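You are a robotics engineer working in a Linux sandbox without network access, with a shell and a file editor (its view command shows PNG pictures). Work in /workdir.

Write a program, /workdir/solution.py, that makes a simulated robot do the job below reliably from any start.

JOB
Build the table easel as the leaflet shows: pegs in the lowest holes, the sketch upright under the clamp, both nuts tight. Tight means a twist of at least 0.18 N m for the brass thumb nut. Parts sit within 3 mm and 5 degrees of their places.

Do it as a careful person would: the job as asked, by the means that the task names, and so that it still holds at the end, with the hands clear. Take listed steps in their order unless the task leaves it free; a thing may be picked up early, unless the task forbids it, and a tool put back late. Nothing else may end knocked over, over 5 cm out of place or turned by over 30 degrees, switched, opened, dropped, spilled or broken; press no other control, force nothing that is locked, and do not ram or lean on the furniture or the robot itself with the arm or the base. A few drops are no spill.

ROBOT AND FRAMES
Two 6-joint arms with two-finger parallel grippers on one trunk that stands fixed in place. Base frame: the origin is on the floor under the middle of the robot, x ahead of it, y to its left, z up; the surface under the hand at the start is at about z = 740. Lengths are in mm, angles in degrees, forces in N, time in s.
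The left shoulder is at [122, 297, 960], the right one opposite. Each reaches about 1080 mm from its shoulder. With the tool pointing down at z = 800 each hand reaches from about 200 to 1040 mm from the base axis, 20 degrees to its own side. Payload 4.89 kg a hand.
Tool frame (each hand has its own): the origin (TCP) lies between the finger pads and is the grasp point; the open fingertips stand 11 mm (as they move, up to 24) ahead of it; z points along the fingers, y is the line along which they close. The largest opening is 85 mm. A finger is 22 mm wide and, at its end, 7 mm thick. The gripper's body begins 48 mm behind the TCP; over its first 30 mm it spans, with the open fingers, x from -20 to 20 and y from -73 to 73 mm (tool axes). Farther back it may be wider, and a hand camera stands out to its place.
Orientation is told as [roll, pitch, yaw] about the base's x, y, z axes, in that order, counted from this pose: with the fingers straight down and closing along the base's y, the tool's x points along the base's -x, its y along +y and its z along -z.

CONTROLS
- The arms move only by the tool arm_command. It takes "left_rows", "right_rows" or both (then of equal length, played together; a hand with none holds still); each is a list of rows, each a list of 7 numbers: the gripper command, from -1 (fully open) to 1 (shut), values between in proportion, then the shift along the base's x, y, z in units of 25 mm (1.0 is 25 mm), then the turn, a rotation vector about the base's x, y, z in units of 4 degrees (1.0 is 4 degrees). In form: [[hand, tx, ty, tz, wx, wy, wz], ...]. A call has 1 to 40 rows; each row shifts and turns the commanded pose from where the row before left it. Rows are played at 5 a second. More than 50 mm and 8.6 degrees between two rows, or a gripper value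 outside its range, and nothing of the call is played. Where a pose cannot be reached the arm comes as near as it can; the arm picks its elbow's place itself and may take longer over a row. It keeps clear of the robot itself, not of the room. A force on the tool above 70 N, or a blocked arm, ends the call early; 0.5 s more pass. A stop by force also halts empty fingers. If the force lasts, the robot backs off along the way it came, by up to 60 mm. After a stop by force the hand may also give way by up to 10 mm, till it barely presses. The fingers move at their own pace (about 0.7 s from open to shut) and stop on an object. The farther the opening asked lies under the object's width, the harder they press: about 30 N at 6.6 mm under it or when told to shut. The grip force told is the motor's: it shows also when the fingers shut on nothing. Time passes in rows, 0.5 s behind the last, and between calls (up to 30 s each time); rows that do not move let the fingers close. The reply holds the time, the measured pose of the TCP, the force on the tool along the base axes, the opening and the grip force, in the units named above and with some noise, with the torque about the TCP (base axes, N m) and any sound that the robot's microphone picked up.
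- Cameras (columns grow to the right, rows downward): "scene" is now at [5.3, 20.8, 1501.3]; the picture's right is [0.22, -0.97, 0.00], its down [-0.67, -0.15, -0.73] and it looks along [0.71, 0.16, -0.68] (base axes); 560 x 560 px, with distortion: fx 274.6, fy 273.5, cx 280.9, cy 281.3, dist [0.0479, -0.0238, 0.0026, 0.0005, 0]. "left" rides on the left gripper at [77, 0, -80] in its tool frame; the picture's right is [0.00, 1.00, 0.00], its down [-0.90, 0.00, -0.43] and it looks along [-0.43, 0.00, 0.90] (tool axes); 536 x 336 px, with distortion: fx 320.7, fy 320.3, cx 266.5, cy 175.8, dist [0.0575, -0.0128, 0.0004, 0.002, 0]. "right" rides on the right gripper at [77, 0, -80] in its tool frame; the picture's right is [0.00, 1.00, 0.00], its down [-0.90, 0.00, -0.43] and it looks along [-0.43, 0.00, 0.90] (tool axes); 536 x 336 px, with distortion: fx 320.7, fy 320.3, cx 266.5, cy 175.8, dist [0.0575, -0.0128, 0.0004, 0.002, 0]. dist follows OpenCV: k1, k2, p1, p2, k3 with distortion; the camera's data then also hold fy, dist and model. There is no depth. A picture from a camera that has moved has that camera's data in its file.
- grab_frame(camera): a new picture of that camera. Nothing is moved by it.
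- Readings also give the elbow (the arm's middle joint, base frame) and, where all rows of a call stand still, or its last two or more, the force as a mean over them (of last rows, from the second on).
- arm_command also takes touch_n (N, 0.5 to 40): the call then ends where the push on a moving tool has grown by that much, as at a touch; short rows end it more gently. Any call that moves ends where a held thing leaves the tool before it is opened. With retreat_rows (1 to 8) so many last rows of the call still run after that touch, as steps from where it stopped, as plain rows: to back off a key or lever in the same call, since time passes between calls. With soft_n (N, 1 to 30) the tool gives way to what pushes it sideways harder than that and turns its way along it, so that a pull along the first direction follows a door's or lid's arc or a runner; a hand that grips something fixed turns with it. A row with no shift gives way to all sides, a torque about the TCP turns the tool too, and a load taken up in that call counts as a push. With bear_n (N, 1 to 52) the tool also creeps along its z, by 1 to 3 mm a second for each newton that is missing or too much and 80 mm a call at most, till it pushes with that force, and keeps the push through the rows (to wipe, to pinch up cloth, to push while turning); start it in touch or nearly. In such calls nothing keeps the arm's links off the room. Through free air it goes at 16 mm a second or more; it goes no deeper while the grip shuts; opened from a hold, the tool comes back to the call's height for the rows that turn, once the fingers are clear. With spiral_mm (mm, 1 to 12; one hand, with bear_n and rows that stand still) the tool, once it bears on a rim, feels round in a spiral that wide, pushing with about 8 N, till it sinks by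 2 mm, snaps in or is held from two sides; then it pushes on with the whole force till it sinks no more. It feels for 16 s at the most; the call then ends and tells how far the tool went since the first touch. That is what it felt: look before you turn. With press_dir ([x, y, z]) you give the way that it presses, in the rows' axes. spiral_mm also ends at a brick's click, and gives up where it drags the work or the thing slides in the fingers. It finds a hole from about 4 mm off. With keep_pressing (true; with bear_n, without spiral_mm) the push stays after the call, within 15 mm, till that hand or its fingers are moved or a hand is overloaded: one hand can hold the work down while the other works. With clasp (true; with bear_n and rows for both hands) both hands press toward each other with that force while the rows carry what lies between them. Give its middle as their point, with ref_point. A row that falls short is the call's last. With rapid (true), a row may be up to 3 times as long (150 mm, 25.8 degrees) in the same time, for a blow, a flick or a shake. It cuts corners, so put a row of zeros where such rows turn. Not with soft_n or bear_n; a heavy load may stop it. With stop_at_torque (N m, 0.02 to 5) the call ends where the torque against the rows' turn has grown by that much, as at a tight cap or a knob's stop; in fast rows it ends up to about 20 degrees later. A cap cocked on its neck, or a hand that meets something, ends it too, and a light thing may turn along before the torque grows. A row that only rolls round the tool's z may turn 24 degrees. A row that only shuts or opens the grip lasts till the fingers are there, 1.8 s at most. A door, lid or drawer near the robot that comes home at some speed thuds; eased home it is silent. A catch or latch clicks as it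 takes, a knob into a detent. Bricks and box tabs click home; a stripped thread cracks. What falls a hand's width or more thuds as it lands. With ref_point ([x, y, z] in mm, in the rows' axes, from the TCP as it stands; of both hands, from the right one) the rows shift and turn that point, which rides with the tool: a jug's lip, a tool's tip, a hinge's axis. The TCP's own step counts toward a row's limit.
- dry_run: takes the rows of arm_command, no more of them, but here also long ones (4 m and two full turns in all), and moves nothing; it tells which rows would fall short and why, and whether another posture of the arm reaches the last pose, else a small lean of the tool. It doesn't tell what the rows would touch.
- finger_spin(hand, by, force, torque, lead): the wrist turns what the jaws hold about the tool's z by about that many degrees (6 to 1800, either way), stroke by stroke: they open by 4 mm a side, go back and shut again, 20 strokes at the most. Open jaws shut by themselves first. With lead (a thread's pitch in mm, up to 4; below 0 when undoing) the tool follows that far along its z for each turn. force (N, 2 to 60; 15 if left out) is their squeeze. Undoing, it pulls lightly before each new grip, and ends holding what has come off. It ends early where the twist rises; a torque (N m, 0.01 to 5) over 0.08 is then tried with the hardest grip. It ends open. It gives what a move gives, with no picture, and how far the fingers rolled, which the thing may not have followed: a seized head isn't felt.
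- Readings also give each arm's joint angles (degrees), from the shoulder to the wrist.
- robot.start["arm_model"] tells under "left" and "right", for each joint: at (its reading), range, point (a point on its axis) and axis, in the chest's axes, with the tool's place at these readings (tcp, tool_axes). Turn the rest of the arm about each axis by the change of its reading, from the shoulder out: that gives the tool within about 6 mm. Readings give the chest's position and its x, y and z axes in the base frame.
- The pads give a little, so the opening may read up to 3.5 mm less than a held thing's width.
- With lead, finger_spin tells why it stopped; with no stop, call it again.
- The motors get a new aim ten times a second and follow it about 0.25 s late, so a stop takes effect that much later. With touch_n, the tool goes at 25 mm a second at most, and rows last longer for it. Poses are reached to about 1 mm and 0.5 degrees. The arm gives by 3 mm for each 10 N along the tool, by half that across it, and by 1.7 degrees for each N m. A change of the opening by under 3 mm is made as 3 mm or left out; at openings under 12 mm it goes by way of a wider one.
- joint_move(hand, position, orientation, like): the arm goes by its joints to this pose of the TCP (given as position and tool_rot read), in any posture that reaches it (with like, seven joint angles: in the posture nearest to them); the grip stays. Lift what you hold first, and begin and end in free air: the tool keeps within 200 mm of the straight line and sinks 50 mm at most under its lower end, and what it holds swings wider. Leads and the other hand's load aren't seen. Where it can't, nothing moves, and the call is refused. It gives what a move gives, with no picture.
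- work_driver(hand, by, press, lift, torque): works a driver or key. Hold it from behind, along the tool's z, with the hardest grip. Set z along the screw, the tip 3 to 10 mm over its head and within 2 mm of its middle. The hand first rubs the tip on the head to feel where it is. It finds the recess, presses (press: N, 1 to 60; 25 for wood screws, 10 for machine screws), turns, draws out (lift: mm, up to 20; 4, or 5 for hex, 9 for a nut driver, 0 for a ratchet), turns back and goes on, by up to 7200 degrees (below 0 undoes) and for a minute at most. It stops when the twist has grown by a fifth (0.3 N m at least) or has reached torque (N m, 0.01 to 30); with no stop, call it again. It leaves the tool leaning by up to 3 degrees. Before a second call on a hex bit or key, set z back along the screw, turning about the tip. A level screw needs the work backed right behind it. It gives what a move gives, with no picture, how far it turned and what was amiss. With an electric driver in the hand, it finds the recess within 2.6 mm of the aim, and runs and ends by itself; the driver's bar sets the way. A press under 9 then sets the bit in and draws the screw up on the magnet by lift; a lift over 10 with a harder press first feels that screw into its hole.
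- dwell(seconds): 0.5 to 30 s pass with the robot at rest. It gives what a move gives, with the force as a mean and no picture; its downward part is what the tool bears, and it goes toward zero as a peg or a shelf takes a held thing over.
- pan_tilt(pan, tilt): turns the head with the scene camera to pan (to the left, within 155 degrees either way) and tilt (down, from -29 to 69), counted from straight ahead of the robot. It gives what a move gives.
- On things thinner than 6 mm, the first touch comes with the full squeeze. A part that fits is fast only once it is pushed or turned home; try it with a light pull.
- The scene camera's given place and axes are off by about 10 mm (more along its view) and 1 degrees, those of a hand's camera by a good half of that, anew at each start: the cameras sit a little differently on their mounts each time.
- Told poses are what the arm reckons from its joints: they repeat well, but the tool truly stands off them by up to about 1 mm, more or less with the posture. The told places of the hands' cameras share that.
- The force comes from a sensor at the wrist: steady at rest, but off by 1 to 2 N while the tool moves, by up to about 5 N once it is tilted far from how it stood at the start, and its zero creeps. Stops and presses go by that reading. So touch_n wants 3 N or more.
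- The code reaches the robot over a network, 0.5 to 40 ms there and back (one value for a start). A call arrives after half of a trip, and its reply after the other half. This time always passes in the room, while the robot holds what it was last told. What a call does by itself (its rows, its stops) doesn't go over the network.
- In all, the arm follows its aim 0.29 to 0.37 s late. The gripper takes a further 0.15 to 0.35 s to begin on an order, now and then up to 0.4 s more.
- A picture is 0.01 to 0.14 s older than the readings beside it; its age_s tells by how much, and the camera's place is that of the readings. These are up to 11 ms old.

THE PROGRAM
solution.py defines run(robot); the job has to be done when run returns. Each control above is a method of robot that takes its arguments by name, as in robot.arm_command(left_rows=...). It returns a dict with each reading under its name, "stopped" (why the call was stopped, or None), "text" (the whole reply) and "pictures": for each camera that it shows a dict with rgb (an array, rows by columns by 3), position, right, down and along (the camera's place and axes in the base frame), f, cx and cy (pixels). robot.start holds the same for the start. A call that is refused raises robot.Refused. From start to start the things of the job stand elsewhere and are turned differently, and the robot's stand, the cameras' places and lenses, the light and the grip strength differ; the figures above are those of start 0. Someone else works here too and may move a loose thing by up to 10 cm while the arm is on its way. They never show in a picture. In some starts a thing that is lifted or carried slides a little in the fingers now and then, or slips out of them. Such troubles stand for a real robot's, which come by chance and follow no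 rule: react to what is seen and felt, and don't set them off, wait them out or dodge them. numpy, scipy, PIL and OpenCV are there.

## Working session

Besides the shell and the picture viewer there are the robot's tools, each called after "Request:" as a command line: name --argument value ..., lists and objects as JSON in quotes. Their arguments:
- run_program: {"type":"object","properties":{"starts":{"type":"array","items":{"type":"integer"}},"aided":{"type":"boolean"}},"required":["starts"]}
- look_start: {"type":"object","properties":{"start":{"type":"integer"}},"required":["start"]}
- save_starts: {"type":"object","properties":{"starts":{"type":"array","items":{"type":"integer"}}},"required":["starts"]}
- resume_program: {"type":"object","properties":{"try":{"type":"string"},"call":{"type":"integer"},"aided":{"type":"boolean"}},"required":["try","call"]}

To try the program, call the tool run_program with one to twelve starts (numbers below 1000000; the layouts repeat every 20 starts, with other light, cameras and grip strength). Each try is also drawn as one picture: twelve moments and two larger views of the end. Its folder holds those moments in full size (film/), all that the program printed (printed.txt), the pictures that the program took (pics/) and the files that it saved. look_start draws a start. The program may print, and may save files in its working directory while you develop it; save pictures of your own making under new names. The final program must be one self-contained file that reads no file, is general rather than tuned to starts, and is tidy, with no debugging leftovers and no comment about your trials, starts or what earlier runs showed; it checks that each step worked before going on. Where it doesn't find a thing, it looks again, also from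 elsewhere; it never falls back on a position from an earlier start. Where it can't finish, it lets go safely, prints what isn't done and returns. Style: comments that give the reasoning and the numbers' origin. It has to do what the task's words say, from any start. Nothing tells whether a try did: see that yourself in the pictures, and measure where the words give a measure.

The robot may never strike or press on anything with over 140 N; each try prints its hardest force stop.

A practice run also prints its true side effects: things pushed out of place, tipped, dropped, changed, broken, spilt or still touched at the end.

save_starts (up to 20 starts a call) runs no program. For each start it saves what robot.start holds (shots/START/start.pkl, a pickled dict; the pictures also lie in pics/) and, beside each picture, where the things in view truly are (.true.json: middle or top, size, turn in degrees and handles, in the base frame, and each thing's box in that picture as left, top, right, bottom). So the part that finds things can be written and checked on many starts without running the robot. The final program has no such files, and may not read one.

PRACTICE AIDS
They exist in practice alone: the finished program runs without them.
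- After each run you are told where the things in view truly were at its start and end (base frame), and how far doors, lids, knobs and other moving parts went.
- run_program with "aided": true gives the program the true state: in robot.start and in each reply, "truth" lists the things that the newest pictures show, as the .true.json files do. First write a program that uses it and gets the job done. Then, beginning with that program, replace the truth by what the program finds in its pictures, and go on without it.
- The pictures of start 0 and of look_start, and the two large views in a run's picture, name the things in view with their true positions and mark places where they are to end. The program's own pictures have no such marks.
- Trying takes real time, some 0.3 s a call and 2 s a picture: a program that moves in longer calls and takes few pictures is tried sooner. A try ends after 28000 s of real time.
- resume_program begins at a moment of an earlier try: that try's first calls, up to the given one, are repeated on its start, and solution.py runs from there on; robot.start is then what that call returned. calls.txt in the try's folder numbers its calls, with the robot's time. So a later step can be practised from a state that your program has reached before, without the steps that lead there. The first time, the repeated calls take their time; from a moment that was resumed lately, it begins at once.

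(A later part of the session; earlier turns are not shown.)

Request:
run_program --starts '[49,50,51,52,53,55,56,57,58,60,61,64]'

```text
start 49: the program ran to its end; ended at 449 s after 242 calls; force stops 0; side effects: none; picture: runs/028_start49/film.png
truly, at the start (base frame, mm): easel base middle [631.0, 122.0, 770.0], turned -179.0 degrees; canvas ledge middle [907.0, 143.0, 749.0], turned 162.0 degrees; sketched canvas middle [904.0, -27.0, 811.0], turned -100.0 degrees; canvas clamp middle [737.0, 431.0, 749.0], turned -78.0 degrees; top rail middle [845.0, 451.0, 746.0], turned -82.0 degrees; steel water cup middle [543.0, -47.0, 765.0], turned 104.0 degrees; easel upright middle [532.0, 382.0, 748.0], turned 5.0 degrees; ledge peg middle [534.0, 13.0, 764.0], turned 11.0 degrees; brass washer middle [633.0, -58.0, 769.0], turned -89.0 degrees; easel upright middle [656.0, 430.0, 748.0], turned 2.0 degrees; ledge peg middle [790.0, -21.0, 764.0], turned 148.0 degrees; brass washer middle [634.0, -113.0, 769.0], turned -89.0 degrees; brass thumb nut middle [631.0, -189.0, 767.0], turned -89.0 degrees; brass thumb nut middle [687.0, -188.0, 767.0], turned -89.0 degrees; small parts block middle [658.0, -128.0, 754.0], turned -89.0 degrees
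truly, at the end (base frame, mm): easel base middle [621.0, 121.0, 770.0], turned -70.0 degrees; canvas ledge middle [907.0, 143.0, 749.0], turned 162.0 degrees; sketched canvas middle [904.0, -27.0, 811.0], turned -100.0 degrees; canvas clamp middle [737.0, 431.0, 749.0], turned -78.0 degrees; top rail middle [845.0, 451.0, 746.0], turned -82.0 degrees; steel water cup middle [543.0, -47.0, 765.0], turned 104.0 degrees; easel upright middle [686.0, 81.0, 888.0], turned -70.0 degrees; ledge peg middle [503.0, 12.0, 747.0], turned 93.0 degrees; brass washer middle [633.0, -58.0, 769.0], turned -89.0 degrees; easel upright middle [645.0, 193.0, 888.0], turned -70.0 degrees; ledge peg middle [652.0, 68.0, 832.0], turned 111.0 degrees; brass washer middle [634.0, -113.0, 769.0], turned -89.0 degrees; brass thumb nut middle [631.0, -189.0, 767.0], turned -89.0 degrees; brass thumb nut middle [687.0, -188.0, 767.0], turned -89.0 degrees
While fitting the peg: the free hand cannot hold the base.
While fitting the peg: the free hand cannot hold the base.
While fitting the peg: no hand can bring a peg to its place.
While fitting the peg: no hand can bring a peg to its place.
left: ['fitting the peg', 'fitting the ledge', 'fitting the canvas', 'fitting the clamp', 'fitting the rail', 'fitting the washer', 'fitting the washer', 'fitting the nut', 'fitting the nut', 'fitting the cup']

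start 50: the program ran to its end; ended at 1044 s after 443 calls; force stops 0; side effects: none; picture: runs/028_start50/film.png
truly, at the start (base frame, mm): easel base middle [947.0, 27.0, 770.0], turned -166.0 degrees; canvas ledge middle [679.0, 411.0, 749.0], turned -89.0 degrees; sketched canvas middle [806.0, -231.0, 811.0], turned -88.0 degrees; canvas clamp middle [777.0, 324.0, 749.0], turned -83.0 degrees; top rail middle [845.0, 370.0, 746.0], turned -90.0 degrees; steel water cup middle [663.0, -22.0, 765.0], turned -105.0 degrees; easel upright middle [577.0, 401.0, 748.0], turned 2.0 degrees; ledge peg middle [558.0, -217.0, 764.0], turned 132.0 degrees; brass washer middle [664.0, -142.0, 769.0], turned -100.0 degrees; easel upright middle [625.0, 399.0, 748.0], turned 0.0 degrees; ledge peg middle [599.0, 98.0, 764.0], turned 5.0 degrees; brass washer middle [654.0, -196.0, 769.0], turned -100.0 degrees; brass thumb nut middle [637.0, -269.0, 767.0], turned -100.0 degrees; brass thumb nut middle [692.0, -279.0, 767.0], turned -100.0 degrees; small parts block middle [675.0, -215.0, 754.0], turned -100.0 degrees; canvas holder middle [806.0, -231.0, 755.0], turned -88.0 degrees
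truly, at the end (base frame, mm): easel base middle [602.0, 80.0, 770.0], turned -90.0 degrees; canvas ledge middle [632.0, 80.0, 846.0], turned -90.0 degrees; sketched canvas middle [638.0, 80.0, 912.0], turned -90.0 degrees; canvas clamp middle [658.0, 80.0, 976.0], turned -90.0 degrees; top rail middle [672.0, 80.0, 998.0], turned 90.0 degrees; steel water cup middle [552.0, -2.0, 774.0], turned -73.0 degrees; easel upright middle [649.0, 20.0, 888.0], turned -90.0 degrees; brass washer middle [673.0, 140.0, 1005.0], turned -158.0 degrees; easel upright middle [649.0, 140.0, 888.0], turned -90.0 degrees; brass washer middle [673.0, 20.0, 1005.0], turned 21.0 degrees; brass thumb nut middle [674.0, 139.0, 1014.0], turned -105.0 degrees; brass thumb nut middle [674.0, 20.0, 1014.0], turned 140.0 degrees
left: []

start 51: the program ran to its end; ended at 1021 s after 450 calls; force stops 0; side effects: none; picture: runs/028_start51/film.png
truly, at the start (base frame, mm): easel base middle [955.0, 42.0, 770.0], turned 179.0 degrees; canvas ledge middle [691.0, 379.0, 749.0], turned -96.0 degrees; sketched canvas middle [794.0, -204.0, 811.0], turned -75.0 degrees; canvas clamp middle [778.0, 351.0, 749.0], turned -84.0 degrees; top rail middle [849.0, 283.0, 746.0], turned -88.0 degrees; steel water cup middle [662.0, 98.0, 765.0], turned 145.0 degrees; easel upright middle [552.0, 381.0, 748.0], turned 14.0 degrees; ledge peg middle [736.0, 35.0, 764.0], turned -122.0 degrees; brass washer middle [632.0, -100.0, 769.0], turned -89.0 degrees; easel upright middle [627.0, 316.0, 748.0], turned 0.0 degrees; ledge peg middle [647.0, -314.0, 764.0], turned -147.0 degrees; brass washer middle [633.0, -155.0, 769.0], turned -89.0 degrees; brass thumb nut middle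 [631.0, -230.0, 767.0], turned -89.0 degrees; brass thumb nut middle [687.0, -229.0, 767.0], turned -89.0 degrees; small parts block middle [658.0, -170.0, 754.0], turned -89.0 degrees; canvas holder middle [794.0, -204.0, 755.0], turned -75.0 degrees
truly, at the end (base frame, mm): easel base middle [600.0, 69.0, 770.0], turned -90.0 degrees; canvas ledge middle [629.0, 69.0, 845.0], turned -90.0 degrees; sketched canvas middle [635.0, 69.0, 912.0], turned -90.0 degrees; canvas clamp middle [655.0, 69.0, 976.0], turned -90.0 degrees; top rail middle [669.0, 68.0, 998.0], turned -90.0 degrees; steel water cup middle [550.0, -12.0, 774.0], turned 177.0 degrees; easel upright middle [647.0, 129.0, 888.0], turned -91.0 degrees; easel upright middle [646.0, 9.0, 888.0], turned -91.0 degrees; ledge peg middle [619.0, 9.0, 831.0], turned 74.0 degrees; brass thumb nut middle [671.0, 129.0, 1014.0], turned -101.0 degrees; brass thumb nut middle [670.0, 9.0, 1014.0], turned 139.0 degrees
left: []

start 52: the program ran to its end; ended at 387 s after 165 calls; force stops 0; side effects: none; picture: runs/028_start52/film.png
truly, at the start (base frame, mm): easel base middle [748.0, 18.0, 770.0], turned 7.0 degrees; canvas ledge middle [592.0, 332.0, 749.0], turned -90.0 degrees; sketched canvas middle [746.0, -218.0, 811.0], turned -104.0 degrees; canvas clamp middle [673.0, 224.0, 749.0], turned -90.0 degrees; top rail middle [743.0, 278.0, 746.0], turned -96.0 degrees; steel water cup middle [557.0, 82.0, 765.0], turned -164.0 degrees; easel upright middle [450.0, 277.0, 748.0], turned -16.0 degrees; ledge peg middle [500.0, -10.0, 764.0], turned 25.0 degrees; brass washer middle [559.0, -226.0, 769.0], turned -98.0 degrees; easel upright middle [526.0, 324.0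, 748.0], turned 0.0 degrees; ledge peg middle [431.0, -156.0, 764.0], turned 61.0 degrees; brass washer middle [551.0, -281.0, 769.0], turned -98.0 degrees; brass thumb nut middle [537.0, -354.0, 767.0], turned -98.0 degrees; brass thumb nut middle [593.0, -362.0, 767.0], turned -98.0 degrees; small parts block middle [573.0, -299.0, 754.0], turned -98.0 degrees; easel leaflet middle [905.0, 409.0, 873.0], turned -92.0 degrees
truly, at the end (base frame, mm): easel base middle [629.0, -40.0, 770.0], turned -120.0 degrees; canvas ledge middle [592.0, 332.0, 749.0], turned -90.0 degrees; sketched canvas middle [746.0, -218.0, 811.0], turned -104.0 degrees; canvas clamp middle [673.0, 224.0, 749.0], turned -90.0 degrees; top rail middle [743.0, 278.0, 746.0], turned -96.0 degrees; steel water cup middle [561.0, 96.0, 765.0], turned -162.0 degrees; easel upright middle [450.0, 277.0, 748.0], turned -16.0 degrees; ledge peg middle [500.0, -10.0, 764.0], turned 25.0 degrees; brass washer middle [559.0, -226.0, 769.0], turned -98.0 degrees; easel upright middle [526.0, 324.0, 748.0], turned 0.0 degrees; ledge peg middle [431.0, -156.0, 764.0], turned 61.0 degrees; brass washer middle [551.0, -281.0, 769.0], turned -98.0 degrees; brass thumb nut middle [537.0, -354.0, 767.0], turned -98.0 degrees; brass thumb nut middle [593.0, -362.0, 767.0], turned -98.0 degrees
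  return _methods._mean(a, axis=axis, dtype=dtype,
  ret = um.true_divide(
While setting the base: the base met something on the way down.
While setting the base: the base met something on the way down.
While fitting the upright: no upright is in sight.
While fitting the upright: no upright is in sight.
left: ['fitting the upright', 'fitting the upright', 'fitting the peg', 'fitting the peg', 'fitting the ledge', 'fitting the canvas', 'fitting the clamp', 'fitting the rail', 'fitting the washer', 'fitting the washer', 'fitting the nut', 'fitting the nut', 'fitting the cup']

start 53: the program ran to its end; ended at 97 s after 51 calls; force stops 0; side effects: ez cup is still touched; picture: runs/028_start53/film.png
truly, at the start (base frame, mm): easel base middle [719.0, 50.0, 770.0], turned -93.0 degrees; canvas ledge middle [753.0, 339.0, 749.0], turned -86.0 degrees; sketched canvas middle [884.0, -173.0, 811.0], turned -107.0 degrees; canvas clamp middle [826.0, 320.0, 749.0], turned -90.0 degrees; top rail middle [906.0, 344.0, 746.0], turned -77.0 degrees; steel water cup middle [584.0, -39.0, 765.0], turned -134.0 degrees; easel upright middle [599.0, 361.0, 748.0], turned 8.0 degrees; ledge peg middle [916.0, -47.0, 764.0], turned -69.0 degrees; brass washer middle [670.0, -146.0, 769.0], turned -96.0 degrees; easel upright middle [678.0, 324.0, 748.0], turned 3.0 degrees; ledge peg middle [693.0, -359.0, 764.0], turned 126.0 degrees; brass washer middle [664.0, -200.0, 769.0], turned -96.0 degrees; brass thumb nut middle [651.0, -274.0, 767.0], turned -96.0 degrees; brass thumb nut middle [707.0, -280.0, 767.0], turned -96.0 degrees; small parts block middle [686.0, -218.0, 754.0], turned -96.0 degrees; canvas holder middle [884.0, -173.0, 755.0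], turned -107.0 degrees
truly, at the end (base frame, mm): easel base middle [719.0, 50.0, 770.0], turned -93.0 degrees; canvas ledge middle [753.0, 339.0, 749.0], turned -86.0 degrees; sketched canvas middle [884.0, -173.0, 811.0], turned -107.0 degrees; canvas clamp middle [826.0, 320.0, 749.0], turned -90.0 degrees; top rail middle [906.0, 344.0, 746.0], turned -77.0 degrees; steel water cup middle [467.0, -460.0, 1133.0], turned -129.0 degrees; easel upright middle [599.0, 361.0, 748.0], turned 8.0 degrees; ledge peg middle [916.0, -47.0, 764.0], turned -69.0 degrees; brass washer middle [670.0, -146.0, 769.0], turned -96.0 degrees; easel upright middle [678.0, 324.0, 748.0], turned 3.0 degrees; ledge peg middle [693.0, -359.0, 764.0], turned 126.0 degrees; brass washer middle [664.0, -200.0, 769.0], turned -96.0 degrees; brass thumb nut middle [651.0, -274.0, 767.0], turned -96.0 degrees; brass thumb nut middle [707.0, -280.0, 767.0], turned -96.0 degrees
While setting the base: the cup met something on the way down.
While setting the base: the cup met something on the way down.
While setting the base: the cup met something on the way down.
While setting the base: the cup met something on the way down.
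left: ['setting the base', 'measuring', 'making room', 'fitting the upright', 'fitting the upright', 'fitting the peg', 'fitting the peg', 'fitting the ledge', 'fitting the canvas', 'fitting the clamp', 'fitting the rail', 'fitting the washer', 'fitting the washer', 'fitting the nut', 'fitting the nut', 'fitting the cup']

start 55: the program ran to its end; ended at 421 s after 217 calls; force stops 0; side effects: ez peg1 is still touched; picture: runs/028_start55/film.png
truly, at the start (base frame, mm): easel base middle [676.0, 118.0, 770.0], turned -71.0 degrees; canvas ledge middle [693.0, 437.0, 749.0], turned -87.0 degrees; sketched canvas middle [792.0, -144.0, 811.0], turned -85.0 degrees; canvas clamp middle [815.0, 360.0, 749.0], turned 85.0 degrees; top rail middle [940.0, 123.0, 746.0], turned -45.0 degrees; steel water cup middle [518.0, -251.0, 765.0], turned 14.0 degrees; easel upright middle [522.0, 402.0, 748.0], turned 1.0 degrees; ledge peg middle [989.0, -20.0, 764.0], turned -85.0 degrees; brass washer middle [641.0, -70.0, 769.0], turned -94.0 degrees; easel upright middle [613.0, 445.0, 748.0], turned 10.0 degrees; ledge peg middle [603.0, -283.0, 764.0], turned 20.0 degrees; brass washer middle [637.0, -124.0, 769.0], turned -94.0 degrees; brass thumb nut middle [628.0, -199.0, 767.0], turned -94.0 degrees; brass thumb nut middle [684.0, -203.0, 767.0], turned -94.0 degrees; small parts block middle [660.0, -141.0, 754.0], turned -94.0 degrees; canvas holder middle [792.0, -144.0, 755.0], turned -85.0 degrees
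truly, at the end (base frame, mm): easel base middle [676.0, 118.0, 770.0], turned -71.0 degrees; canvas ledge middle [693.0, 437.0, 749.0], turned -87.0 degrees; sketched canvas middle [792.0, -144.0, 811.0], turned -85.0 degrees; canvas clamp middle [815.0, 360.0, 749.0], turned 85.0 degrees; top rail middle [940.0, 123.0, 746.0], turned -45.0 degrees; steel water cup middle [518.0, -251.0, 765.0], turned 14.0 degrees; easel upright middle [739.0, 76.0, 888.0], turned -71.0 degrees; ledge peg middle [989.0, -20.0, 764.0], turned -85.0 degrees; brass washer middle [641.0, -70.0, 769.0], turned -94.0 degrees; easel upright middle [701.0, 191.0, 888.0], turned -71.0 degrees; ledge peg middle [463.0, 461.0, 1134.0], turned 115.0 degrees; brass washer middle [637.0, -124.0, 769.0], turned -94.0 degrees; brass thumb nut middle [628.0, -199.0, 767.0], turned -94.0 degrees; brass thumb nut middle [684.0, -203.0, 767.0], turned -94.0 degrees
While fitting the peg: the free hand cannot hold the base.
While fitting the peg: the free hand cannot hold the base.
While fitting the peg: the free hand cannot hold the base.
While fitting the peg: the free hand cannot hold the base.
left: ['fitting the peg', 'fitting the peg', 'fitting the ledge', 'fitting the canvas', 'fitting the clamp', 'fitting the rail', 'fitting the washer', 'fitting the washer', 'fitting the nut', 'fitting the nut', 'fitting the cup']

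start 56: the program ran to its end; ended at 1165 s after 531 calls; force stops 0; side effects: none; picture: runs/028_start56/film.png
truly, at the start (base frame, mm): easel base middle [609.0, 91.0, 770.0], turned -171.0 degrees; canvas ledge middle [645.0, 326.0, 749.0], turned -94.0 degrees; sketched canvas middle [872.0, -110.0, 811.0], turned -106.0 degrees; canvas clamp middle [735.0, 363.0, 749.0], turned -86.0 degrees; top rail middle [795.0, 320.0, 746.0], turned -90.0 degrees; steel water cup middle [671.0, -60.0, 765.0], turned -176.0 degrees; easel upright middle [515.0, 378.0, 748.0], turned -3.0 degrees; ledge peg middle [477.0, -33.0, 764.0], turned -153.0 degrees; brass washer middle [571.0, -164.0, 769.0], turned -86.0 degrees; easel upright middle [568.0, 365.0, 748.0], turned -3.0 degrees; ledge peg middle [611.0, -65.0, 764.0], turned -133.0 degrees; brass washer middle [575.0, -219.0, 769.0], turned -86.0 degrees; brass thumb nut middle [576.0, -294.0, 767.0], turned -86.0 degrees; brass thumb nut middle [631.0, -290.0, 767.0], turned -86.0 degrees; small parts block middle [599.0, -232.0, 754.0], turned -86.0 degrees; easel leaflet middle [964.0, 261.0, 873.0], turned -101.0 degrees
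truly, at the end (base frame, mm): easel base middle [603.0, 79.0, 770.0], turned -90.0 degrees; canvas ledge middle [633.0, 79.0, 845.0], turned -90.0 degrees; sketched canvas middle [638.0, 80.0, 912.0], turned -90.0 degrees; canvas clamp middle [659.0, 79.0, 976.0], turned -90.0 degrees; top rail middle [673.0, 79.0, 998.0], turned 90.0 degrees; steel water cup middle [553.0, -3.0, 774.0], turned -147.0 degrees; easel upright middle [650.0, 19.0, 888.0], turned -90.0 degrees; ledge peg middle [622.0, 19.0, 831.0], turned 70.0 degrees; brass washer middle [674.0, 139.0, 1005.0], turned 19.0 degrees; easel upright middle [650.0, 139.0, 888.0], turned -90.0 degrees; ledge peg middle [622.0, 139.0, 831.0], turned 61.0 degrees; brass washer middle [674.0, 19.0, 1005.0], turned 17.0 degrees; brass thumb nut middle [675.0, 139.0, 1014.0], turned -105.0 degrees; brass thumb nut middle [675.0, 20.0, 1014.0], turned 76.0 degrees
While setting the base: the cup is not where it was.
While fitting the upright: the upright sticks 7 mm short of its place.
While fitting the ledge: the ledge has slipped out of the fingers.
left: []

start 57: the program ran to its end; ended at 1176 s after 556 calls; force stops 0; side effects: none; picture: runs/028_start57/film.png
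truly, at the start (base frame, mm): easel base middle [638.0, -43.0, 770.0], turned -13.0 degrees; canvas ledge middle [856.0, -106.0, 749.0], turned -73.0 degrees; sketched canvas middle [797.0, -374.0, 811.0], turned -72.0 degrees; canvas clamp middle [720.0, 214.0, 749.0], turned -72.0 degrees; top rail middle [846.0, 101.0, 746.0], turned -82.0 degrees; steel water cup middle [549.0, -270.0, 765.0], turned -154.0 degrees; easel upright middle [531.0, 250.0, 748.0], turned 9.0 degrees; ledge peg middle [538.0, -425.0, 764.0], turned 73.0 degrees; brass washer middle [626.0, -280.0, 769.0], turned -90.0 degrees; easel upright middle [601.0, 223.0, 748.0], turned 4.0 degrees; ledge peg middle [591.0, -178.0, 764.0], turned -110.0 degrees; brass washer middle [626.0, -335.0, 769.0], turned -90.0 degrees; brass thumb nut middle [622.0, -410.0, 767.0], turned -90.0 degrees; brass thumb nut middle [678.0, -410.0, 767.0], turned -90.0 degrees; small parts block middle [650.0, -350.0, 754.0], turned -90.0 degrees; canvas holder middle [797.0, -374.0, 755.0], turned -72.0 degrees
truly, at the end (base frame, mm): easel base middle [602.0, -20.0, 770.0], turned -89.0 degrees; canvas ledge middle [632.0, -19.0, 845.0], turned -89.0 degrees; sketched canvas middle [636.0, -18.0, 912.0], turned -89.0 degrees; canvas clamp middle [656.0, -19.0, 976.0], turned -89.0 degrees; top rail middle [670.0, -19.0, 999.0], turned -89.0 degrees; steel water cup middle [554.0, -102.0, 774.0], turned -123.0 degrees; easel upright middle [650.0, -79.0, 888.0], turned -89.0 degrees; ledge peg middle [620.0, 41.0, 831.0], turned -125.0 degrees; easel upright middle [647.0, 41.0, 888.0], turned -90.0 degrees; ledge peg middle [622.0, -79.0, 831.0], turned 87.0 degrees; brass thumb nut middle [671.0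, 41.0, 1014.0], turned -104.0 degrees; brass thumb nut middle [673.0, -78.0, 1014.0], turned -110.0 degrees
While fitting the ledge: the ledge has slipped out of the fingers.
While fitting the cup: the cup sticks 10 mm short of its place.
left: []

start 58: the program ran to its end; ended at 1030 s after 448 calls; force stops 0; side effects: none; picture: runs/028_start58/film.png
truly, at the start (base frame, mm): easel base middle [787.0, 67.0, 770.0], turned 5.0 degrees; canvas ledge middle [696.0, 430.0, 749.0], turned -96.0 degrees; sketched canvas middle [826.0, -137.0, 811.0], turned -80.0 degrees; canvas clamp middle [782.0, 408.0, 749.0], turned -88.0 degrees; top rail middle [850.0, 396.0, 746.0], turned -89.0 degrees; steel water cup middle [541.0, -179.0, 765.0], turned -5.0 degrees; easel upright middle [528.0, 339.0, 748.0], turned 1.0 degrees; ledge peg middle [571.0, 32.0, 764.0], turned 144.0 degrees; brass washer middle [672.0, -128.0, 769.0], turned -101.0 degrees; easel upright middle [593.0, 429.0, 748.0], turned 0.0 degrees; ledge peg middle [662.0, 272.0, 764.0], turned 9.0 degrees; brass washer middle [661.0, -182.0, 769.0], turned -101.0 degrees; brass thumb nut middle [643.0, -255.0, 767.0], turned -101.0 degrees; brass thumb nut middle [699.0, -265.0, 767.0], turned -101.0 degrees; small parts block middle [682.0, -201.0, 754.0], turned -101.0 degrees; canvas holder middle [826.0, -137.0, 755.0], turned -80.0 degrees
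truly, at the end (base frame, mm): easel base middle [600.0, 81.0, 770.0], turned -80.0 degrees; canvas ledge middle [629.0, 85.0, 846.0], turned -80.0 degrees; sketched canvas middle [635.0, 87.0, 912.0], turned -80.0 degrees; canvas clamp middle [655.0, 90.0, 976.0], turned -80.0 degrees; top rail middle [669.0, 92.0, 998.0], turned 100.0 degrees; steel water cup middle [565.0, -9.0, 774.0], turned 35.0 degrees; easel upright middle [636.0, 147.0, 888.0], turned -80.0 degrees; ledge peg middle [608.0, 143.0, 831.0], turned 93.0 degrees; brass washer middle [680.0, 33.0, 1005.0], turned -149.0 degrees; easel upright middle [657.0, 30.0, 888.0], turned -80.0 degrees; ledge peg middle [629.0, 25.0, 831.0], turned -127.0 degrees; brass thumb nut middle [660.0, 152.0, 1014.0], turned -94.0 degrees; brass thumb nut middle [681.0, 34.0, 1014.0], turned 27.0 degrees
left: []

start 60: the program ran to its end; ended at 392 s after 156 calls; force stops 0; side effects: ez base is still touched; picture: runs/028_start60/film.png
truly, at the start (base frame, mm): easel base middle [752.0, 100.0, 770.0], turned 88.0 degrees; canvas ledge middle [644.0, 440.0, 749.0], turned -88.0 degrees; sketched canvas middle [778.0, -161.0, 811.0], turned -98.0 degrees; canvas clamp middle [729.0, 328.0, 749.0], turned -80.0 degrees; top rail middle [807.0, 420.0, 746.0], turned -88.0 degrees; steel water cup middle [534.0, 151.0, 765.0], turned -10.0 degrees; easel upright middle [515.0, 489.0, 748.0], turned 4.0 degrees; ledge peg middle [927.0, -76.0, 764.0], turned 23.0 degrees; brass washer middle [533.0, -111.0, 769.0], turned -97.0 degrees; easel upright middle [579.0, 470.0, 748.0], turned -2.0 degrees; ledge peg middle [609.0, -35.0, 764.0], turned -93.0 degrees; brass washer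 middle [527.0, -166.0, 769.0], turned -97.0 degrees; brass thumb nut middle [514.0, -240.0, 767.0], turned -97.0 degrees; brass thumb nut middle [569.0, -246.0, 767.0], turned -97.0 degrees; small parts block middle [549.0, -183.0, 754.0], turned -97.0 degrees; canvas holder middle [778.0, -161.0, 755.0], turned -98.0 degrees
truly, at the end (base frame, mm): easel base middle [469.0, 437.0, 1136.0], turned 0.0 degrees; canvas ledge middle [644.0, 440.0, 749.0], turned -88.0 degrees; sketched canvas middle [778.0, -161.0, 811.0], turned -98.0 degrees; canvas clamp middle [729.0, 328.0, 749.0], turned -80.0 degrees; top rail middle [807.0, 420.0, 746.0], turned -88.0 degrees; steel water cup middle [534.0, 151.0, 765.0], turned -10.0 degrees; easel upright middle [515.0, 489.0, 748.0], turned 4.0 degrees; ledge peg middle [927.0, -76.0, 764.0], turned 23.0 degrees; brass washer middle [533.0, -111.0, 769.0], turned -97.0 degrees; easel upright middle [579.0, 470.0, 748.0], turned -2.0 degrees; ledge peg middle [625.0, -68.0, 747.0], turned -154.0 degrees; brass washer middle [527.0, -166.0, 769.0], turned -97.0 degrees; brass thumb nut middle [514.0, -240.0, 767.0], turned -97.0 degrees; brass thumb nut middle [569.0, -246.0, 767.0], turned -97.0 degrees
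While setting the base: the base met something on the way down.
While setting the base: the base met something on the way down.
While setting the base: the base met something on the way down.
While setting the base: the base met something on the way down.
left: ['setting the base', 'measuring', 'making room', 'fitting the upright', 'fitting the upright', 'fitting the peg', 'fitting the peg', 'fitting the ledge', 'fitting the canvas', 'fitting the clamp', 'fitting the rail', 'fitting the washer', 'fitting the washer', 'fitting the nut', 'fitting the nut', 'fitting the cup']

start 61: the program ran to its end; ended at 499 s after 267 calls; force stops 0; side effects: none; picture: runs/028_start61/film.png
truly, at the start (base frame, mm): easel base middle [820.0, -38.0, 770.0], turned -57.0 degrees; canvas ledge middle [789.0, 325.0, 749.0], turned -91.0 degrees; sketched canvas middle [934.0, -282.0, 811.0], turned -60.0 degrees; canvas clamp middle [879.0, 247.0, 749.0], turned -99.0 degrees; top rail middle [975.0, 246.0, 746.0], turned -88.0 degrees; steel water cup middle [635.0, -282.0, 765.0], turned 2.0 degrees; easel upright middle [635.0, 279.0, 748.0], turned 1.0 degrees; ledge peg middle [653.0, -72.0, 764.0], turned 18.0 degrees; brass washer middle [737.0, -239.0, 769.0], turned -83.0 degrees; easel upright middle [686.0, 250.0, 748.0], turned 0.0 degrees; ledge peg middle [637.0, -152.0, 764.0], turned 119.0 degrees; brass washer middle [744.0, -294.0, 769.0], turned -83.0 degrees; brass thumb nut middle [750.0, -369.0, 767.0], turned -83.0 degrees; brass thumb nut middle [806.0, -361.0, 767.0], turned -83.0 degrees; small parts block middle [770.0, -305.0, 754.0], turned -83.0 degrees
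truly, at the end (base frame, mm): easel base middle [685.0, -46.0, 770.0], turned -88.0 degrees; canvas ledge middle [789.0, 325.0, 749.0], turned -91.0 degrees; sketched canvas middle [934.0, -282.0, 811.0], turned -60.0 degrees; canvas clamp middle [879.0, 247.0, 749.0], turned -99.0 degrees; top rail middle [975.0, 246.0, 746.0], turned -88.0 degrees; steel water cup middle [635.0, -282.0, 765.0], turned 2.0 degrees; easel upright middle [734.0, -104.0, 888.0], turned -88.0 degrees; ledge peg middle [706.0, -105.0, 832.0], turned -118.0 degrees; brass washer middle [737.0, -239.0, 769.0], turned -83.0 degrees; easel upright middle [729.0, 16.0, 888.0], turned -88.0 degrees; ledge peg middle [612.0, -359.0, 747.0], turned -141.0 degrees; brass washer middle [744.0, -294.0, 769.0], turned -83.0 degrees; brass thumb nut middle [750.0, -369.0, 767.0], turned -83.0 degrees; brass thumb nut middle [806.0, -361.0, 767.0], turned -83.0 degrees
While fitting the peg: the peg has slipped out of the fingers.
While fitting the peg: the free hand cannot hold the base.
While fitting the peg: the peg has slipped out of the fingers.
While fitting the peg: no hand can bring a peg to its place.
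left: ['fitting the peg', 'fitting the ledge', 'fitting the canvas', 'fitting the clamp', 'fitting the rail', 'fitting the washer', 'fitting the washer', 'fitting the nut', 'fitting the nut', 'fitting the cup']

start 64: the program ran to its end; ended at 1161 s after 517 calls; force stops 0; side effects: none; picture: runs/028_start64/film.png
truly, at the start (base frame, mm): easel base middle [846.0, 64.0, 770.0], turned -88.0 degrees; canvas ledge middle [810.0, 353.0, 749.0], turned -107.0 degrees; sketched canvas middle [860.0, -167.0, 811.0], turned -92.0 degrees; canvas clamp middle [907.0, 446.0, 749.0], turned 89.0 degrees; top rail middle [965.0, 324.0, 746.0], turned 90.0 degrees; steel water cup middle [645.0, 161.0, 765.0], turned -95.0 degrees; easel upright middle [635.0, 396.0, 748.0], turned 5.0 degrees; ledge peg middle [1038.0, 72.0, 764.0], turned -67.0 degrees; brass washer middle [700.0, -120.0, 769.0], turned -92.0 degrees; easel upright middle [708.0, 422.0, 748.0], turned 4.0 degrees; ledge peg middle [619.0, -163.0, 764.0], turned 67.0 degrees; brass washer middle [698.0, -175.0, 769.0], turned -92.0 degrees; brass thumb nut middle [691.0, -250.0, 767.0], turned -92.0 degrees; brass thumb nut middle [747.0, -252.0, 767.0], turned -92.0 degrees; small parts block middle [721.0, -191.0, 754.0], turned -92.0 degrees
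truly, at the end (base frame, mm): easel base middle [690.0, 150.0, 770.0], turned -93.0 degrees; canvas ledge middle [720.0, 149.0, 845.0], turned -93.0 degrees; sketched canvas middle [725.0, 147.0, 912.0], turned -93.0 degrees; canvas clamp middle [746.0, 147.0, 976.0], turned -93.0 degrees; top rail middle [760.0, 147.0, 998.0], turned -93.0 degrees; steel water cup middle [661.0, -420.0, 765.0], turned -95.0 degrees; easel upright middle [740.0, 207.0, 888.0], turned -93.0 degrees; ledge peg middle [710.0, 209.0, 831.0], turned 98.0 degrees; brass washer middle [758.0, 86.0, 1005.0], turned 148.0 degrees; easel upright middle [734.0, 87.0, 888.0], turned -93.0 degrees; ledge peg middle [706.0, 89.0, 831.0], turned -98.0 degrees; brass washer middle [764.0, 206.0, 1005.0], turned -30.0 degrees; brass thumb nut middle [765.0, 206.0, 1014.0], turned -45.0 degrees; brass thumb nut middle [747.0, -252.0, 767.0], turned -92.0 degrees
While fitting the rail: the fingers did not close on the rail.
While fitting the nut: the nut met something on the way down.
While fitting the nut: no hand can bring a nut to its place.
While fitting the nut: no hand can bring a nut to its place.
left: ['fitting the nut', 'fitting the cup']
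```

```bash
cd /workdir/dev; for s in 52 53 60; do echo "=== $s"; ./lg.sh 028_start$s 7 0 | head -24; done
```

```text
=== 52
 71.3 sight base [ 1.15 -1.07 -0.86 -0. 0. 0.06] 0.90
 74.3 down [-0.04 -0.23 -0.53 0.2 -0.26 0.27] [-0.1 -0.3 0.1] None 
 76.1 shut [-0. 0.27 -0.61 -0.2 -0.37 0.19] 37.90 35.10 [-0.29 0.26 0.28]
 83.7 in hand [ 0.23 -0.23 0.07 0.01 0.01 0.13] 0.32 loose [ 0.96 -0. 2.45] 0.96
 83.7 SLID
 85.0 # left ['stopped in row 2 (left hand): TOUCH'] [-0.5 -1. -0.9] 37.90
 85.0 set down [-0.01 -2.53 40.63] [ 0.1 -0.1 -6.6] stopped in row 2 (left hand): TOUCH
 85.0 TROUBLE the base met something on the way down
--
 170.4 sight base [ 1.71 -1.2 -1.65 -0. 0. 0.21] 0.91
 173.4 down [ 0.11 0.05 -0.07 -0.3 -0.06 0.26] [ 0. -0.5 0.3] None 
 175.3 shut [ 0.07 0.34 -0.12 -0.2 -0.06 0.26] 37.90 34.90 [0.01 0.29 0.39]
 183.2 in hand [ 0.18 -0.32 0.01 0.01 0. 0.13] 0.18 loose [ 0.48 -6.47 8.5 ] 0.96
 183.2 SLID
 184.8 # left ['stopped in row 4 (left hand): TOUCH'] [-0.2 -2.8 1.1] 37.90
 184.8 set down [-0.86 -1.21 28.03] [ 0.3 0.1 -2.9] stopped in row 4 (left hand): TOUCH
 184.8 TROUBLE the base met something on the way down
--
 276.9 # right ['stopped in row 15 (right hand): TOUCH'] [ 0.5 0.3 -6.8] 37.90
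 276.9 set down [-0.62 0.44 -0. ] [ 0. -0.4 -6.8] stopped in row 15 (right hand): TOUCH
 280.2 == checkpoint 1
 298.0 measure left 5 0.97 [ 1.87 -0.86 9.39 -0.17 0.46 -0.67] [630.06 -39.81 738.69] -119.63
 315.9 measure right 5 0.96 [ 0.33 -5.76 -1.68 -0.07 0.1 -0.61] [629.59 -39.45 739. ] -120.24
 315.9 == checkpoint 2
=== 53
 33.8 take cup right merit 0.0 cost 0.0 opening 69
 65.5 sight cup [-0.51 -0.38 -0.05 -0. -0. 0. ] 0.95
 68.3 down [-0.52 0.49 -0.58 0. -0.1 0.2 ] [0. 0.3 0.4] None 
 69.9 shut [-0.52 0.49 -0.68 -0.1 -0.2 0.2 ] 46.60 21.30 [-0.03 0. 0.71]
 74.9 in hand [-1. 0.02 -0.03 -0. -0. -0. ] 0.00 loose [ -1.51 -10.21 -5.32] 0.30
 77.1 # right ['stopped in row 6 (right hand): TOUCH'] [0. 0. 0.7] 46.60
 77.1 set down [ 0.31 -0.65 17.92] [ 0.3 -0.1 1. ] stopped in row 6 (right hand): TOUCH
 77.1 TROUBLE the cup met something on the way down
 81.4 in hand [-0.95 -0.01 -0.02 -0. -0. 0. ] 0.10 loose [ -1.75 -11.79 -3.14] 0.45
 83.5 # right ['stopped in row 6 (right hand): TOUCH'] [0.1 0.2 0. ] 46.60
 83.5 set down [ 0.15 0.59 17.58] [-0.2 0.1 1.5] stopped in row 6 (right hand): TOUCH
 83.5 TROUBLE the cup met something on the way down
 86.2 in hand [-1.68 -0. -0.03 0. -0. 0. ] 0.05 loose [ -1.92 -12.6 -1.83] 0.44
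 88.5 # right ['stopped in row 6 (right hand): TOUCH'] [0.1 0.1 0.5] 46.60
 88.5 set down [ 0.52 -0.21 17.57] [0. 0.2 1. ] stopped in row 6 (right hand): TOUCH
 88.5 TROUBLE the cup met something on the way down
 91.1 in hand [-1.26 -0. -0.02 0. -0. 0. ] 0.03 loose [ -1.21 -12.28 -3.25] 0.42
 93.3 # right ['stopped in row 6 (right hand): TOUCH'] [0. 0.2 0.1] 46.60
 93.3 set down [ 0.14 0.49 17.38] [0. 0.2 1.2] stopped in row 6 (right hand): TOUCH
 93.3 TROUBLE the cup met something on the way down
=== 60
 71.6 sight base [ 0.26 0.19 -0.35 0. 0. -0.08] 0.99
 74.6 down [ 0.73 0.01 0.78 -0. 0.11 0.05] [-0.5 1. 0.7] None 
 76.3 shut [ 0.72 -0.21 0.72 0.1 0.11 0.05] 38.10 25.00 [-0.18 0.94 1.16]
 84.2 in hand [ 1.26 0.35 -0.01 -0.02 -0. -0.18] 0.18 loose [-0.88 -0.2 -7.89] 0.97
 84.2 SLID
 85.7 # left ['stopped in row 3 (left hand): TOUCH'] [-0.8 0.5 -4.2] 38.10
 85.7 set down [ 0.41 0.62 31.91] [-1.1 -0.1 -5.4] stopped in row 3 (left hand): TOUCH
 85.7 TROUBLE the base met something on the way down
--
 134.3 take base left merit 0.0 cost 0.0 opening 60
 166.2 sight base [ 0.59 0.12 0.21 0. 0. -0.03] 0.90
 169.1 down [ 0.33 -0.15 0.33 -0.15 0.07 0.01] [-0.5 0.4 0.8] None 
 171.0 shut [ 0.33 -0.25 0.35 -0.15 0.07 0.01] 38.10 25.50 [-0.29 0.34 1.01]
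 179.1 in hand [-0.18 0.17 -0.29 0.11 -0.02 0.09] 0.88 loose [-0.12 -0.25 -0.23] 0.96
 181.7 # left ['stopped in row 8 (left hand): TOUCH'] [-0.2 1. -6.3] 38.10
 181.7 set down [ 0.06 0.39 11.84] [ 0. 0.7 -6.2] stopped in row 8 (left hand): TOUCH
 181.7 TROUBLE the base met something on the way down
--
 265.9 sight base [ 0.21 -0.09 -0.59 0. 0. -0.09] 0.98
 268.8 down [-0.31 0.01 0.1 0.3 0.23 0.06] [-0.5 0.4 1.4] None 
 270.5 shut [-0.42 -0.18 0.13 0.3 0.23 0.06] 38.10 24.70 [-0.21 0.54 1.33]
 280.9 in hand [0.06 0.2 0.23 0.2 0.03 0.19] 0.73 loose [0.09 0.66 0.13] 0.94
 280.9 SLID
 283.5 # left ['stopped in row 8 (left hand): TOUCH'] [-0.4 0.9 -6.8] 38.10
```

```bash
cd /workdir/dev && for s in 49 55; do echo "=== $s"; grep "guard" /workdir/runs/028_start$s/log.txt | wc -l;  grep "guard" /workdir/runs/028_start$s/log.txt | cut -c8-170 | sed 's/[0-9.]\+/N/g' | sort | uniq -c | sort -rn | head -5; grep "guard" /workdir/runs/028_start$s/log.txt | head -5| cut -c1-200; done; grep -h "  brace " /workdir/runs/028*/log.txt
```

```text
=== 49
1
      1   guard every row is in reach
 357.2   guard every row is in reach
=== 55
0
 363.5   brace 60 108 -12 42 30 180
 272.8   brace 60 -45 -55 15 150 180
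 334.1   brace -60 108 -12 15 30 0
 244.6   brace 60 -45 -55 15 150 180
 302.6   brace -60 108 -12 15 30 0
 350.0   brace 60 -45 -55 15 150 180
 406.3   brace -60 108 -12 15 30 0
 248.0   brace 60 -45 -55 15 150 180
 304.8   brace -60 45 -35 42 0 270
 242.9   brace 60 -75 -55 30 150 0
 295.3   brace -60 45 -55 15 0 135
 261.1   brace 60 -45 -55 15 150 180
 296.0   brace 60 -45 -55 15 150 180
 365.2   brace -60 45 -55 15 0 135
```

```bash
cd /workdir/dev && for s in 52 60; do echo "=== $s"; grep "found\|first sight\|  seat\|TROUBLE\|spot" /workdir/runs/028_start$s/log.txt | sed -e 's/  */ /g; s/array//g' | cut -c1-200 | head -34; done; ls /workdir/runs/028_start52 | head -80 | tr '\n' ' '
```

```text
=== 52
 34.6 first sight 0.91 [(([ 2.27, -0.66, 9.29, -0.2 , 0.37, -0.46]), np.float64(739.3366013369449)), (([-0.83, -6.87, -3.41, -0.29, 0.29, -0.72]), np.float64(741.120298215867))]
 34.6 found leaflet 0.63 (([ 381.3 , -252. , 740.23]), 90)
 34.6 found canvas 0.73 (([ 745.66, -217.15, 748.23]), -104)
 34.6 found block 0.85 (([ 573.13, -298.73, 740.23]), 82)
 34.6 seat nut 0.85 0.9484329
 34.6 seat nut 0.87 0.95238096
 34.6 seat washer 0.91 0.7416649
 34.6 seat washer 0.88 0.7205465
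 34.6 seat peg 0.39 0.0092764385
 34.6 seat peg 0.38 0.0
 34.6 found ledge 0.35 (([351.76, -17.75, 761.63]), -90)
 34.6 found clamp 0.32 (([ 749.87, -214.46, 752.23]), -104)
 34.6 found upright 0.28 (([369.63, 83.18, 748.23]), 0)
 34.6 found rail 0.41 (([743.06, 278.29, 740.23]), 85)
 34.6 found cup 0.46 (([1019.47, -401.91, 762.08]), -159)
 34.6 found peg 0.63 (([ 431.45, -156.06, 739.73]), 0)
 34.6 found peg 0.58 (([500.08, -10.69, 739.73]), 0)
 34.6 spot [610. 0.] 0 0 62.45 cup
 34.6 spot [600. 30.] 10 0 68.45 cup
 34.6 spot [600. -40.] -10 0 63.00 cup
 34.6 spot [610. -30.] 10 0 66.00 cup
 34.6 spot [610. 60.] 0 0 74.45 cup
 34.6 spot [620. 0.] -20 0 70.00 cup
 34.6 spot [620. 0.] 20 0 77.45 cup
 34.6 spot [620. 30.] -10 0 78.45 cup
 34.6 spot [600. 60.] 20 0 80.04 nut
 34.6 spot [600. 90.] 10 0 80.45 cup
 34.6 spot [610. -30.] -30 0 76.00 cup
 34.6 spot [610. 30.] 30 0 84.51 nut
 34.6 spot [600. 140.] 0 0 85.48 nut
 34.6 spot [650. 0.] 10 0 87.45 cup
 85.0 TROUBLE the base met something on the way down
 133.3 found leaflet 0.62 (([ 380.76, -240.11, 740.23]), 90)
 133.3 found canvas 0.82 (([ 745.59, -217.09, 748.23]), -104)
=== 60
 35.0 first sight 0.72 [(([-4.12, 3.88, 7.68, -1.44, 0.07, -0.02]), np.float64(738.9566528140311)), (([-8.47, 16.17, 8.99, 1.59, 0.91, -1.53]), np.float64(728.2703173034917))]
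 35.0 found leaflet 0.48 (([867.67, 485.3 , 733.61]), -97)
 35.0 found canvas 0.43 (([928.35, 260.06, 749.61]), 173)
 35.0 found block 0.56 (([ 551.71, -191.93, 733.61]), 85)
 35.0 seat nut 0.32 0.92168456
 35.0 seat nut 0.34 0.93939227
 35.0 seat washer 0.36 0.92101777
 35.0 seat washer 0.36 0.8331678
 35.0 seat peg 0.37 0.0
 35.0 seat peg 0.30 0.017006801
 35.0 found ledge 0.70 (([652.51, 441.93, 733.61]), -88)
 35.0 found clamp 0.65 (([738.11, 331.96, 739.01]), -80)
 35.0 found upright 0.75 (([574.3 , 339.8 , 741.61]), 178)
 35.0 found upright 0.70 (([524.93, 359.96, 741.61]), -175)
 35.0 found rail 0.73 (([806.87, 419.97, 733.61]), 92)
 35.0 found cup 0.67 (([531.54, 149.73, 733.61]), 0)
 35.0 found peg 0.59 (([766.27, 215.64, 759.96]), 6)
 35.0 found peg 0.51 (([583.47, 567.89, 752.91]), 0)
 35.0 spot [630. 40.] -20 0 83.96 cup
 35.0 spot [650. 50.] 0 0 53.03 cup
 35.0 spot [630. 70.] -30 0 67.46 peg
 35.0 spot [650. 80.] -10 0 73.75 peg
 35.0 spot [670. 30.] -10 0 53.81 washer
 35.0 spot [660. 10.] 30 0 55.19 washer
 35.0 spot [600. 50.] 0 1 55.36 peg
 85.7 TROUBLE the base met something on the way down
 134.3 found leaflet 0.57 (([869.36, 491.99, 733.61]), -97)
 134.3 found canvas 0.33 (([762.03, 92.48, 741.61]), -179)
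 134.3 found block 0.54 (([ 546.69, -196.05, 733.61]), -97)
 134.3 seat nut 0.43 0.92532474
 134.3 seat nut 0.36 0.9154961
 134.3 seat washer 0.42 0.893575
 134.3 seat washer 0.52 0.8447632
 134.3 seat peg 0.33 0.017006801
calls.txt film film.png log.txt pics printed.txt s001_sight_base.jpg s002_trouble.jpg s003_sight_base.jpg s004_trouble.jpg s005_sight_base.jpg s006_trouble.jpg s007_trouble.jpg solution.py state_00.pkl state_01.pkl state_02.pkl state_03.pkl state_100.pkl state_103.pkl state_200.pkl v013.pkl v014.pkl v015.pkl v016.pkl v017.pkl v018.pkl v019.pkl v020.pkl v021.pkl v022.pkl v023.pkl v024.pkl v025.pkl v026.pkl v027.pkl v028.pkl v029.pkl v030.pkl v031.pkl v032.pkl v033.pkl v034.pkl v035.pkl v036.pkl v037.pkl v038.pkl v039.pkl v040.pkl v041.pkl v042.pkl v043.pkl v044.pkl v045.pkl v046.pkl v047.pkl v048.pkl v049.pkl v050.pkl v051.pkl v052.pkl v053.pkl v054.pkl v055.pkl v056.pkl v057.pkl v058.pkl v059.pkl v060.pkl v061.pkl v062.pkl v063.pkl v064.pkl v065.pkl v066.pkl v067.pkl v068.pkl 
```

```bash
cd /workdir/runs/028_start52 && ls pics | head -30 | tr '\n' ' '; cat pics/$(ls pics | grep json | sed -n 5p); head -8 calls.txt | cut -c1-200; cat /workdir/dev/mont.py; cat /workdir/dev/t_find.py; cat /workdir/dev/x5.py
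```

```text
000_left.json 000_left.png 000_right.json 000_right.png 000_scene.json 000_scene.png 003_left.json 003_left.png 006_left.json 006_left.png 008_left.json 008_left.png 011_left.json 011_left.png 013_left.json 013_left.png 015_left.json 015_left.png 019_right.json 019_right.png 021_right.json 021_right.png 024_right.json 024_right.png 026_right.json 026_right.png 028_right.json 028_right.png 031_right.json 031_right.png {"position": [729.5, 400.0, 1239.8], "right": [-0.0014, 1.0, 0.0011], "down": [0.862, 0.0006, 0.5069], "along": [0.5069, 0.0016, -0.862], "f": 320.7, "cx": 266.5, "cy": 175.8, "fy": 320.3, "dist": [0.0575, -0.0128, 0.0004, 0.002, 0], "model": "radial", "age_s": 0.029}1 2.5 s arm_command
2 4.6 s arm_command
3 4.6 s grab_frame
4 6.7 s arm_command
5 6.8 s grab_frame
6 9.7 s arm_command
7 9.7 s grab_frame
8 12.6 s arm_command
import sys,cv2,numpy as np
def mont(files,out,cols=3,scale=1.0,flip=True,crop=None,gain=1.0):
    ims=[]
    for f in files:
        im=cv2.imread(f) if isinstance(f,str) else f
        if flip: im=im[::-1,::-1]
        if crop: im=im[crop[1]:crop[3],crop[0]:crop[2]]
        im=cv2.resize(np.ascontiguousarray(im),None,fx=scale,fy=scale,interpolation=cv2.INTER_CUBIC if scale>=1 else cv2.INTER_AREA)
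        im=np.clip(im*gain,0,255).astype(np.uint8)
        if isinstance(f,str): cv2.putText(im,f.split('/')[-1][:-4],(4,14),0,.5,(0,255,255),1)
        ims.append(im)
    H=max(i.shape[0] for i in ims);W=max(i.shape[1] for i in ims)
    ims=[cv2.copyMakeBorder(i,0,H-i.shape[0],0,W-i.shape[1],0) for i in ims]
    while len(ims)%cols: ims.append(np.zeros_like(ims[0]))
    cv2.imwrite(out,np.vstack([np.hstack(ims[i:i+cols]) for i in range(0,len(ims),cols)]))
from offline import *
from layouts import truth
import time
g=load('x_common.py'); globals().update(g)
NAME={'base':'easel base','ledge':'canvas ledge','canvas':'sketched canvas','clamp':'canvas clamp','rail':'top rail','cup':'steel water cup','upright':'easel upright','peg':'ledge peg','washer':'brass washer','nut':'brass thumb nut','block':'small parts block'}
for s in map(int,sys.argv[1:]):
    t0=time.time(); W=Room(FakeRobot(s)); V=views(g,s,W); tr=truth(s)+[dict(name='ledge peg',centre=c) for c in {4:[(1038,72)],15:[(989,-20)]}.get(s,[])]
    for a in W.arms:
        t=np.vstack([v.tints()[~v.blind] for v in V if v.arm is a]); a.teal=np.median(t[t[:,0]<-.13],0)
    pl=Plan(V,740); c=list(pl.candidates('base',False)); zs=[]; line=''
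    res=[]
    for _,place,under in c:
        r=[]
        for a in W.arms:
            a.mount=CAMERA; U=[v for v in V if v.arm is a]; [v.hang() for v in U]
            r.append((*calibrate(a,U,place@under),a.mount))
        res.append(r)
    r=max(res,key=lambda r:r[0][1]+r[1][1]); wrong=min(res,key=lambda r:r[0][1]+r[1][1])
    for a,q,w in zip(W.arms,r,wrong):
        a.mount=q[3]; line+=' [z%.1f %.2f %.2f (%.2f)]'%(q[0][2,3]-740,q[1],q[2],w[1])
    [v.hang() for v in V]; W.table=(r[0][0][2,3]+r[1][0][2,3])/2
    pl=Plan(V,W.table)
    for k in LOOKS:
        for i in range(1+(k in('upright','nut','washer','peg'))):
            m,T=pl.find(k,W.solids())
            if T is None: line+=f' {k}:NONE'; continue
            t=Thing(k,T); W.things.append(t); pl.strike_out(t)
            if k=='canvas': line+=' sk%.2f/%.2f'%(sketch_seen(V,T),sketch_seen(V,T@rz(180))); h=Thing('holder',moved(T,(0,0,-8))); W.things.append(h); pl.strike_out(h)
            if k=='leaflet': line+=' leaf:%.2f(%d,%d,%d)'%(m,*T[:2,3],heading(T[:3,0])); continue
            c=apply(T,(t.hull().min(0)+t.hull().max(0))/2); o=min((o for o in tr if o['name']==NAME[k]),key=lambda o:np.hypot(*(c[:2]-o['centre'][:2])))
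            e=np.hypot(*(c[:2]-o['centre'][:2])); dy=abs(wrap(heading(T[:3,0])-o['yaw'])) if k in('base','ledge','clamp','canvas') else 0
            line+=' %s:%.2f/%.0f%s'%(k[:3],m,e,'!yaw' if dy>3 else '')
    print(s,line,'edge %d'%pl.top[:,0].min(),'%.0fs'%(time.time()-t0))
    pickle.dump(dict(top=pl.top,things=[(t.kind,t.pose) for t in W.things]),open(f'lay{s}.pkl','wb'))
SURVEY=[(500,420,540,18,0,85),(690,400,520,0,0,50),(780,440,450,5,-75,85),(660,90,490,0,0,85),(480,70,520,18,0,50),(600,40,450,5,70,85)]
def survey_pose(a,x,y,h,pitch,yaw):
    T=rz(a.sign*yaw)@ry(pitch)@DOWN
    return moved(T,np.array([x,a.sign*y,740+h])-(T@CAMERA)[:3,3])
def run(robot):
    W=Room(robot); V=[]
    W.things.append(Thing('x',shift(1100,0,740),plain_shape((640,1600,275))))
    W.things.append(Thing('x',shift(600,0,740),plain_shape((400,1600,140))))
    L,R=W.arms
    W.travel(R,shift(480,-450,1150)@DOWN)
    for a in (L,R):
        for x,y,h,p,yaw,w in SURVEY:
            a.opening=w
            try: W.travel(a,survey_pose(a,x,y,h,p,yaw)); v=a.look(); v.side=a.side; V.append(v)
            except Trouble as e: print(a.side,x,y,e)
        if a is L: W.travel(a,shift(480,450,1150)@DOWN)
    pickle.dump([{k:q for k,q in v.__dict__.items() if k!='tones'} for v in V],open('survey.pkl','wb'))
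```

```bash
cd /workdir/dev && python3 - <<'E'
import glob,sys
from mont import mont
for s,o in((52,'m0'),(60,'m1')):
    f=[p for p in sorted(glob.glob(f'/workdir/runs/028_start{s}/pics/*.png')) if '000_' not in p][:12]
    mont(f,f'/workdir/{o}.png',4,0.72)
E
```

```text
(no output)
```

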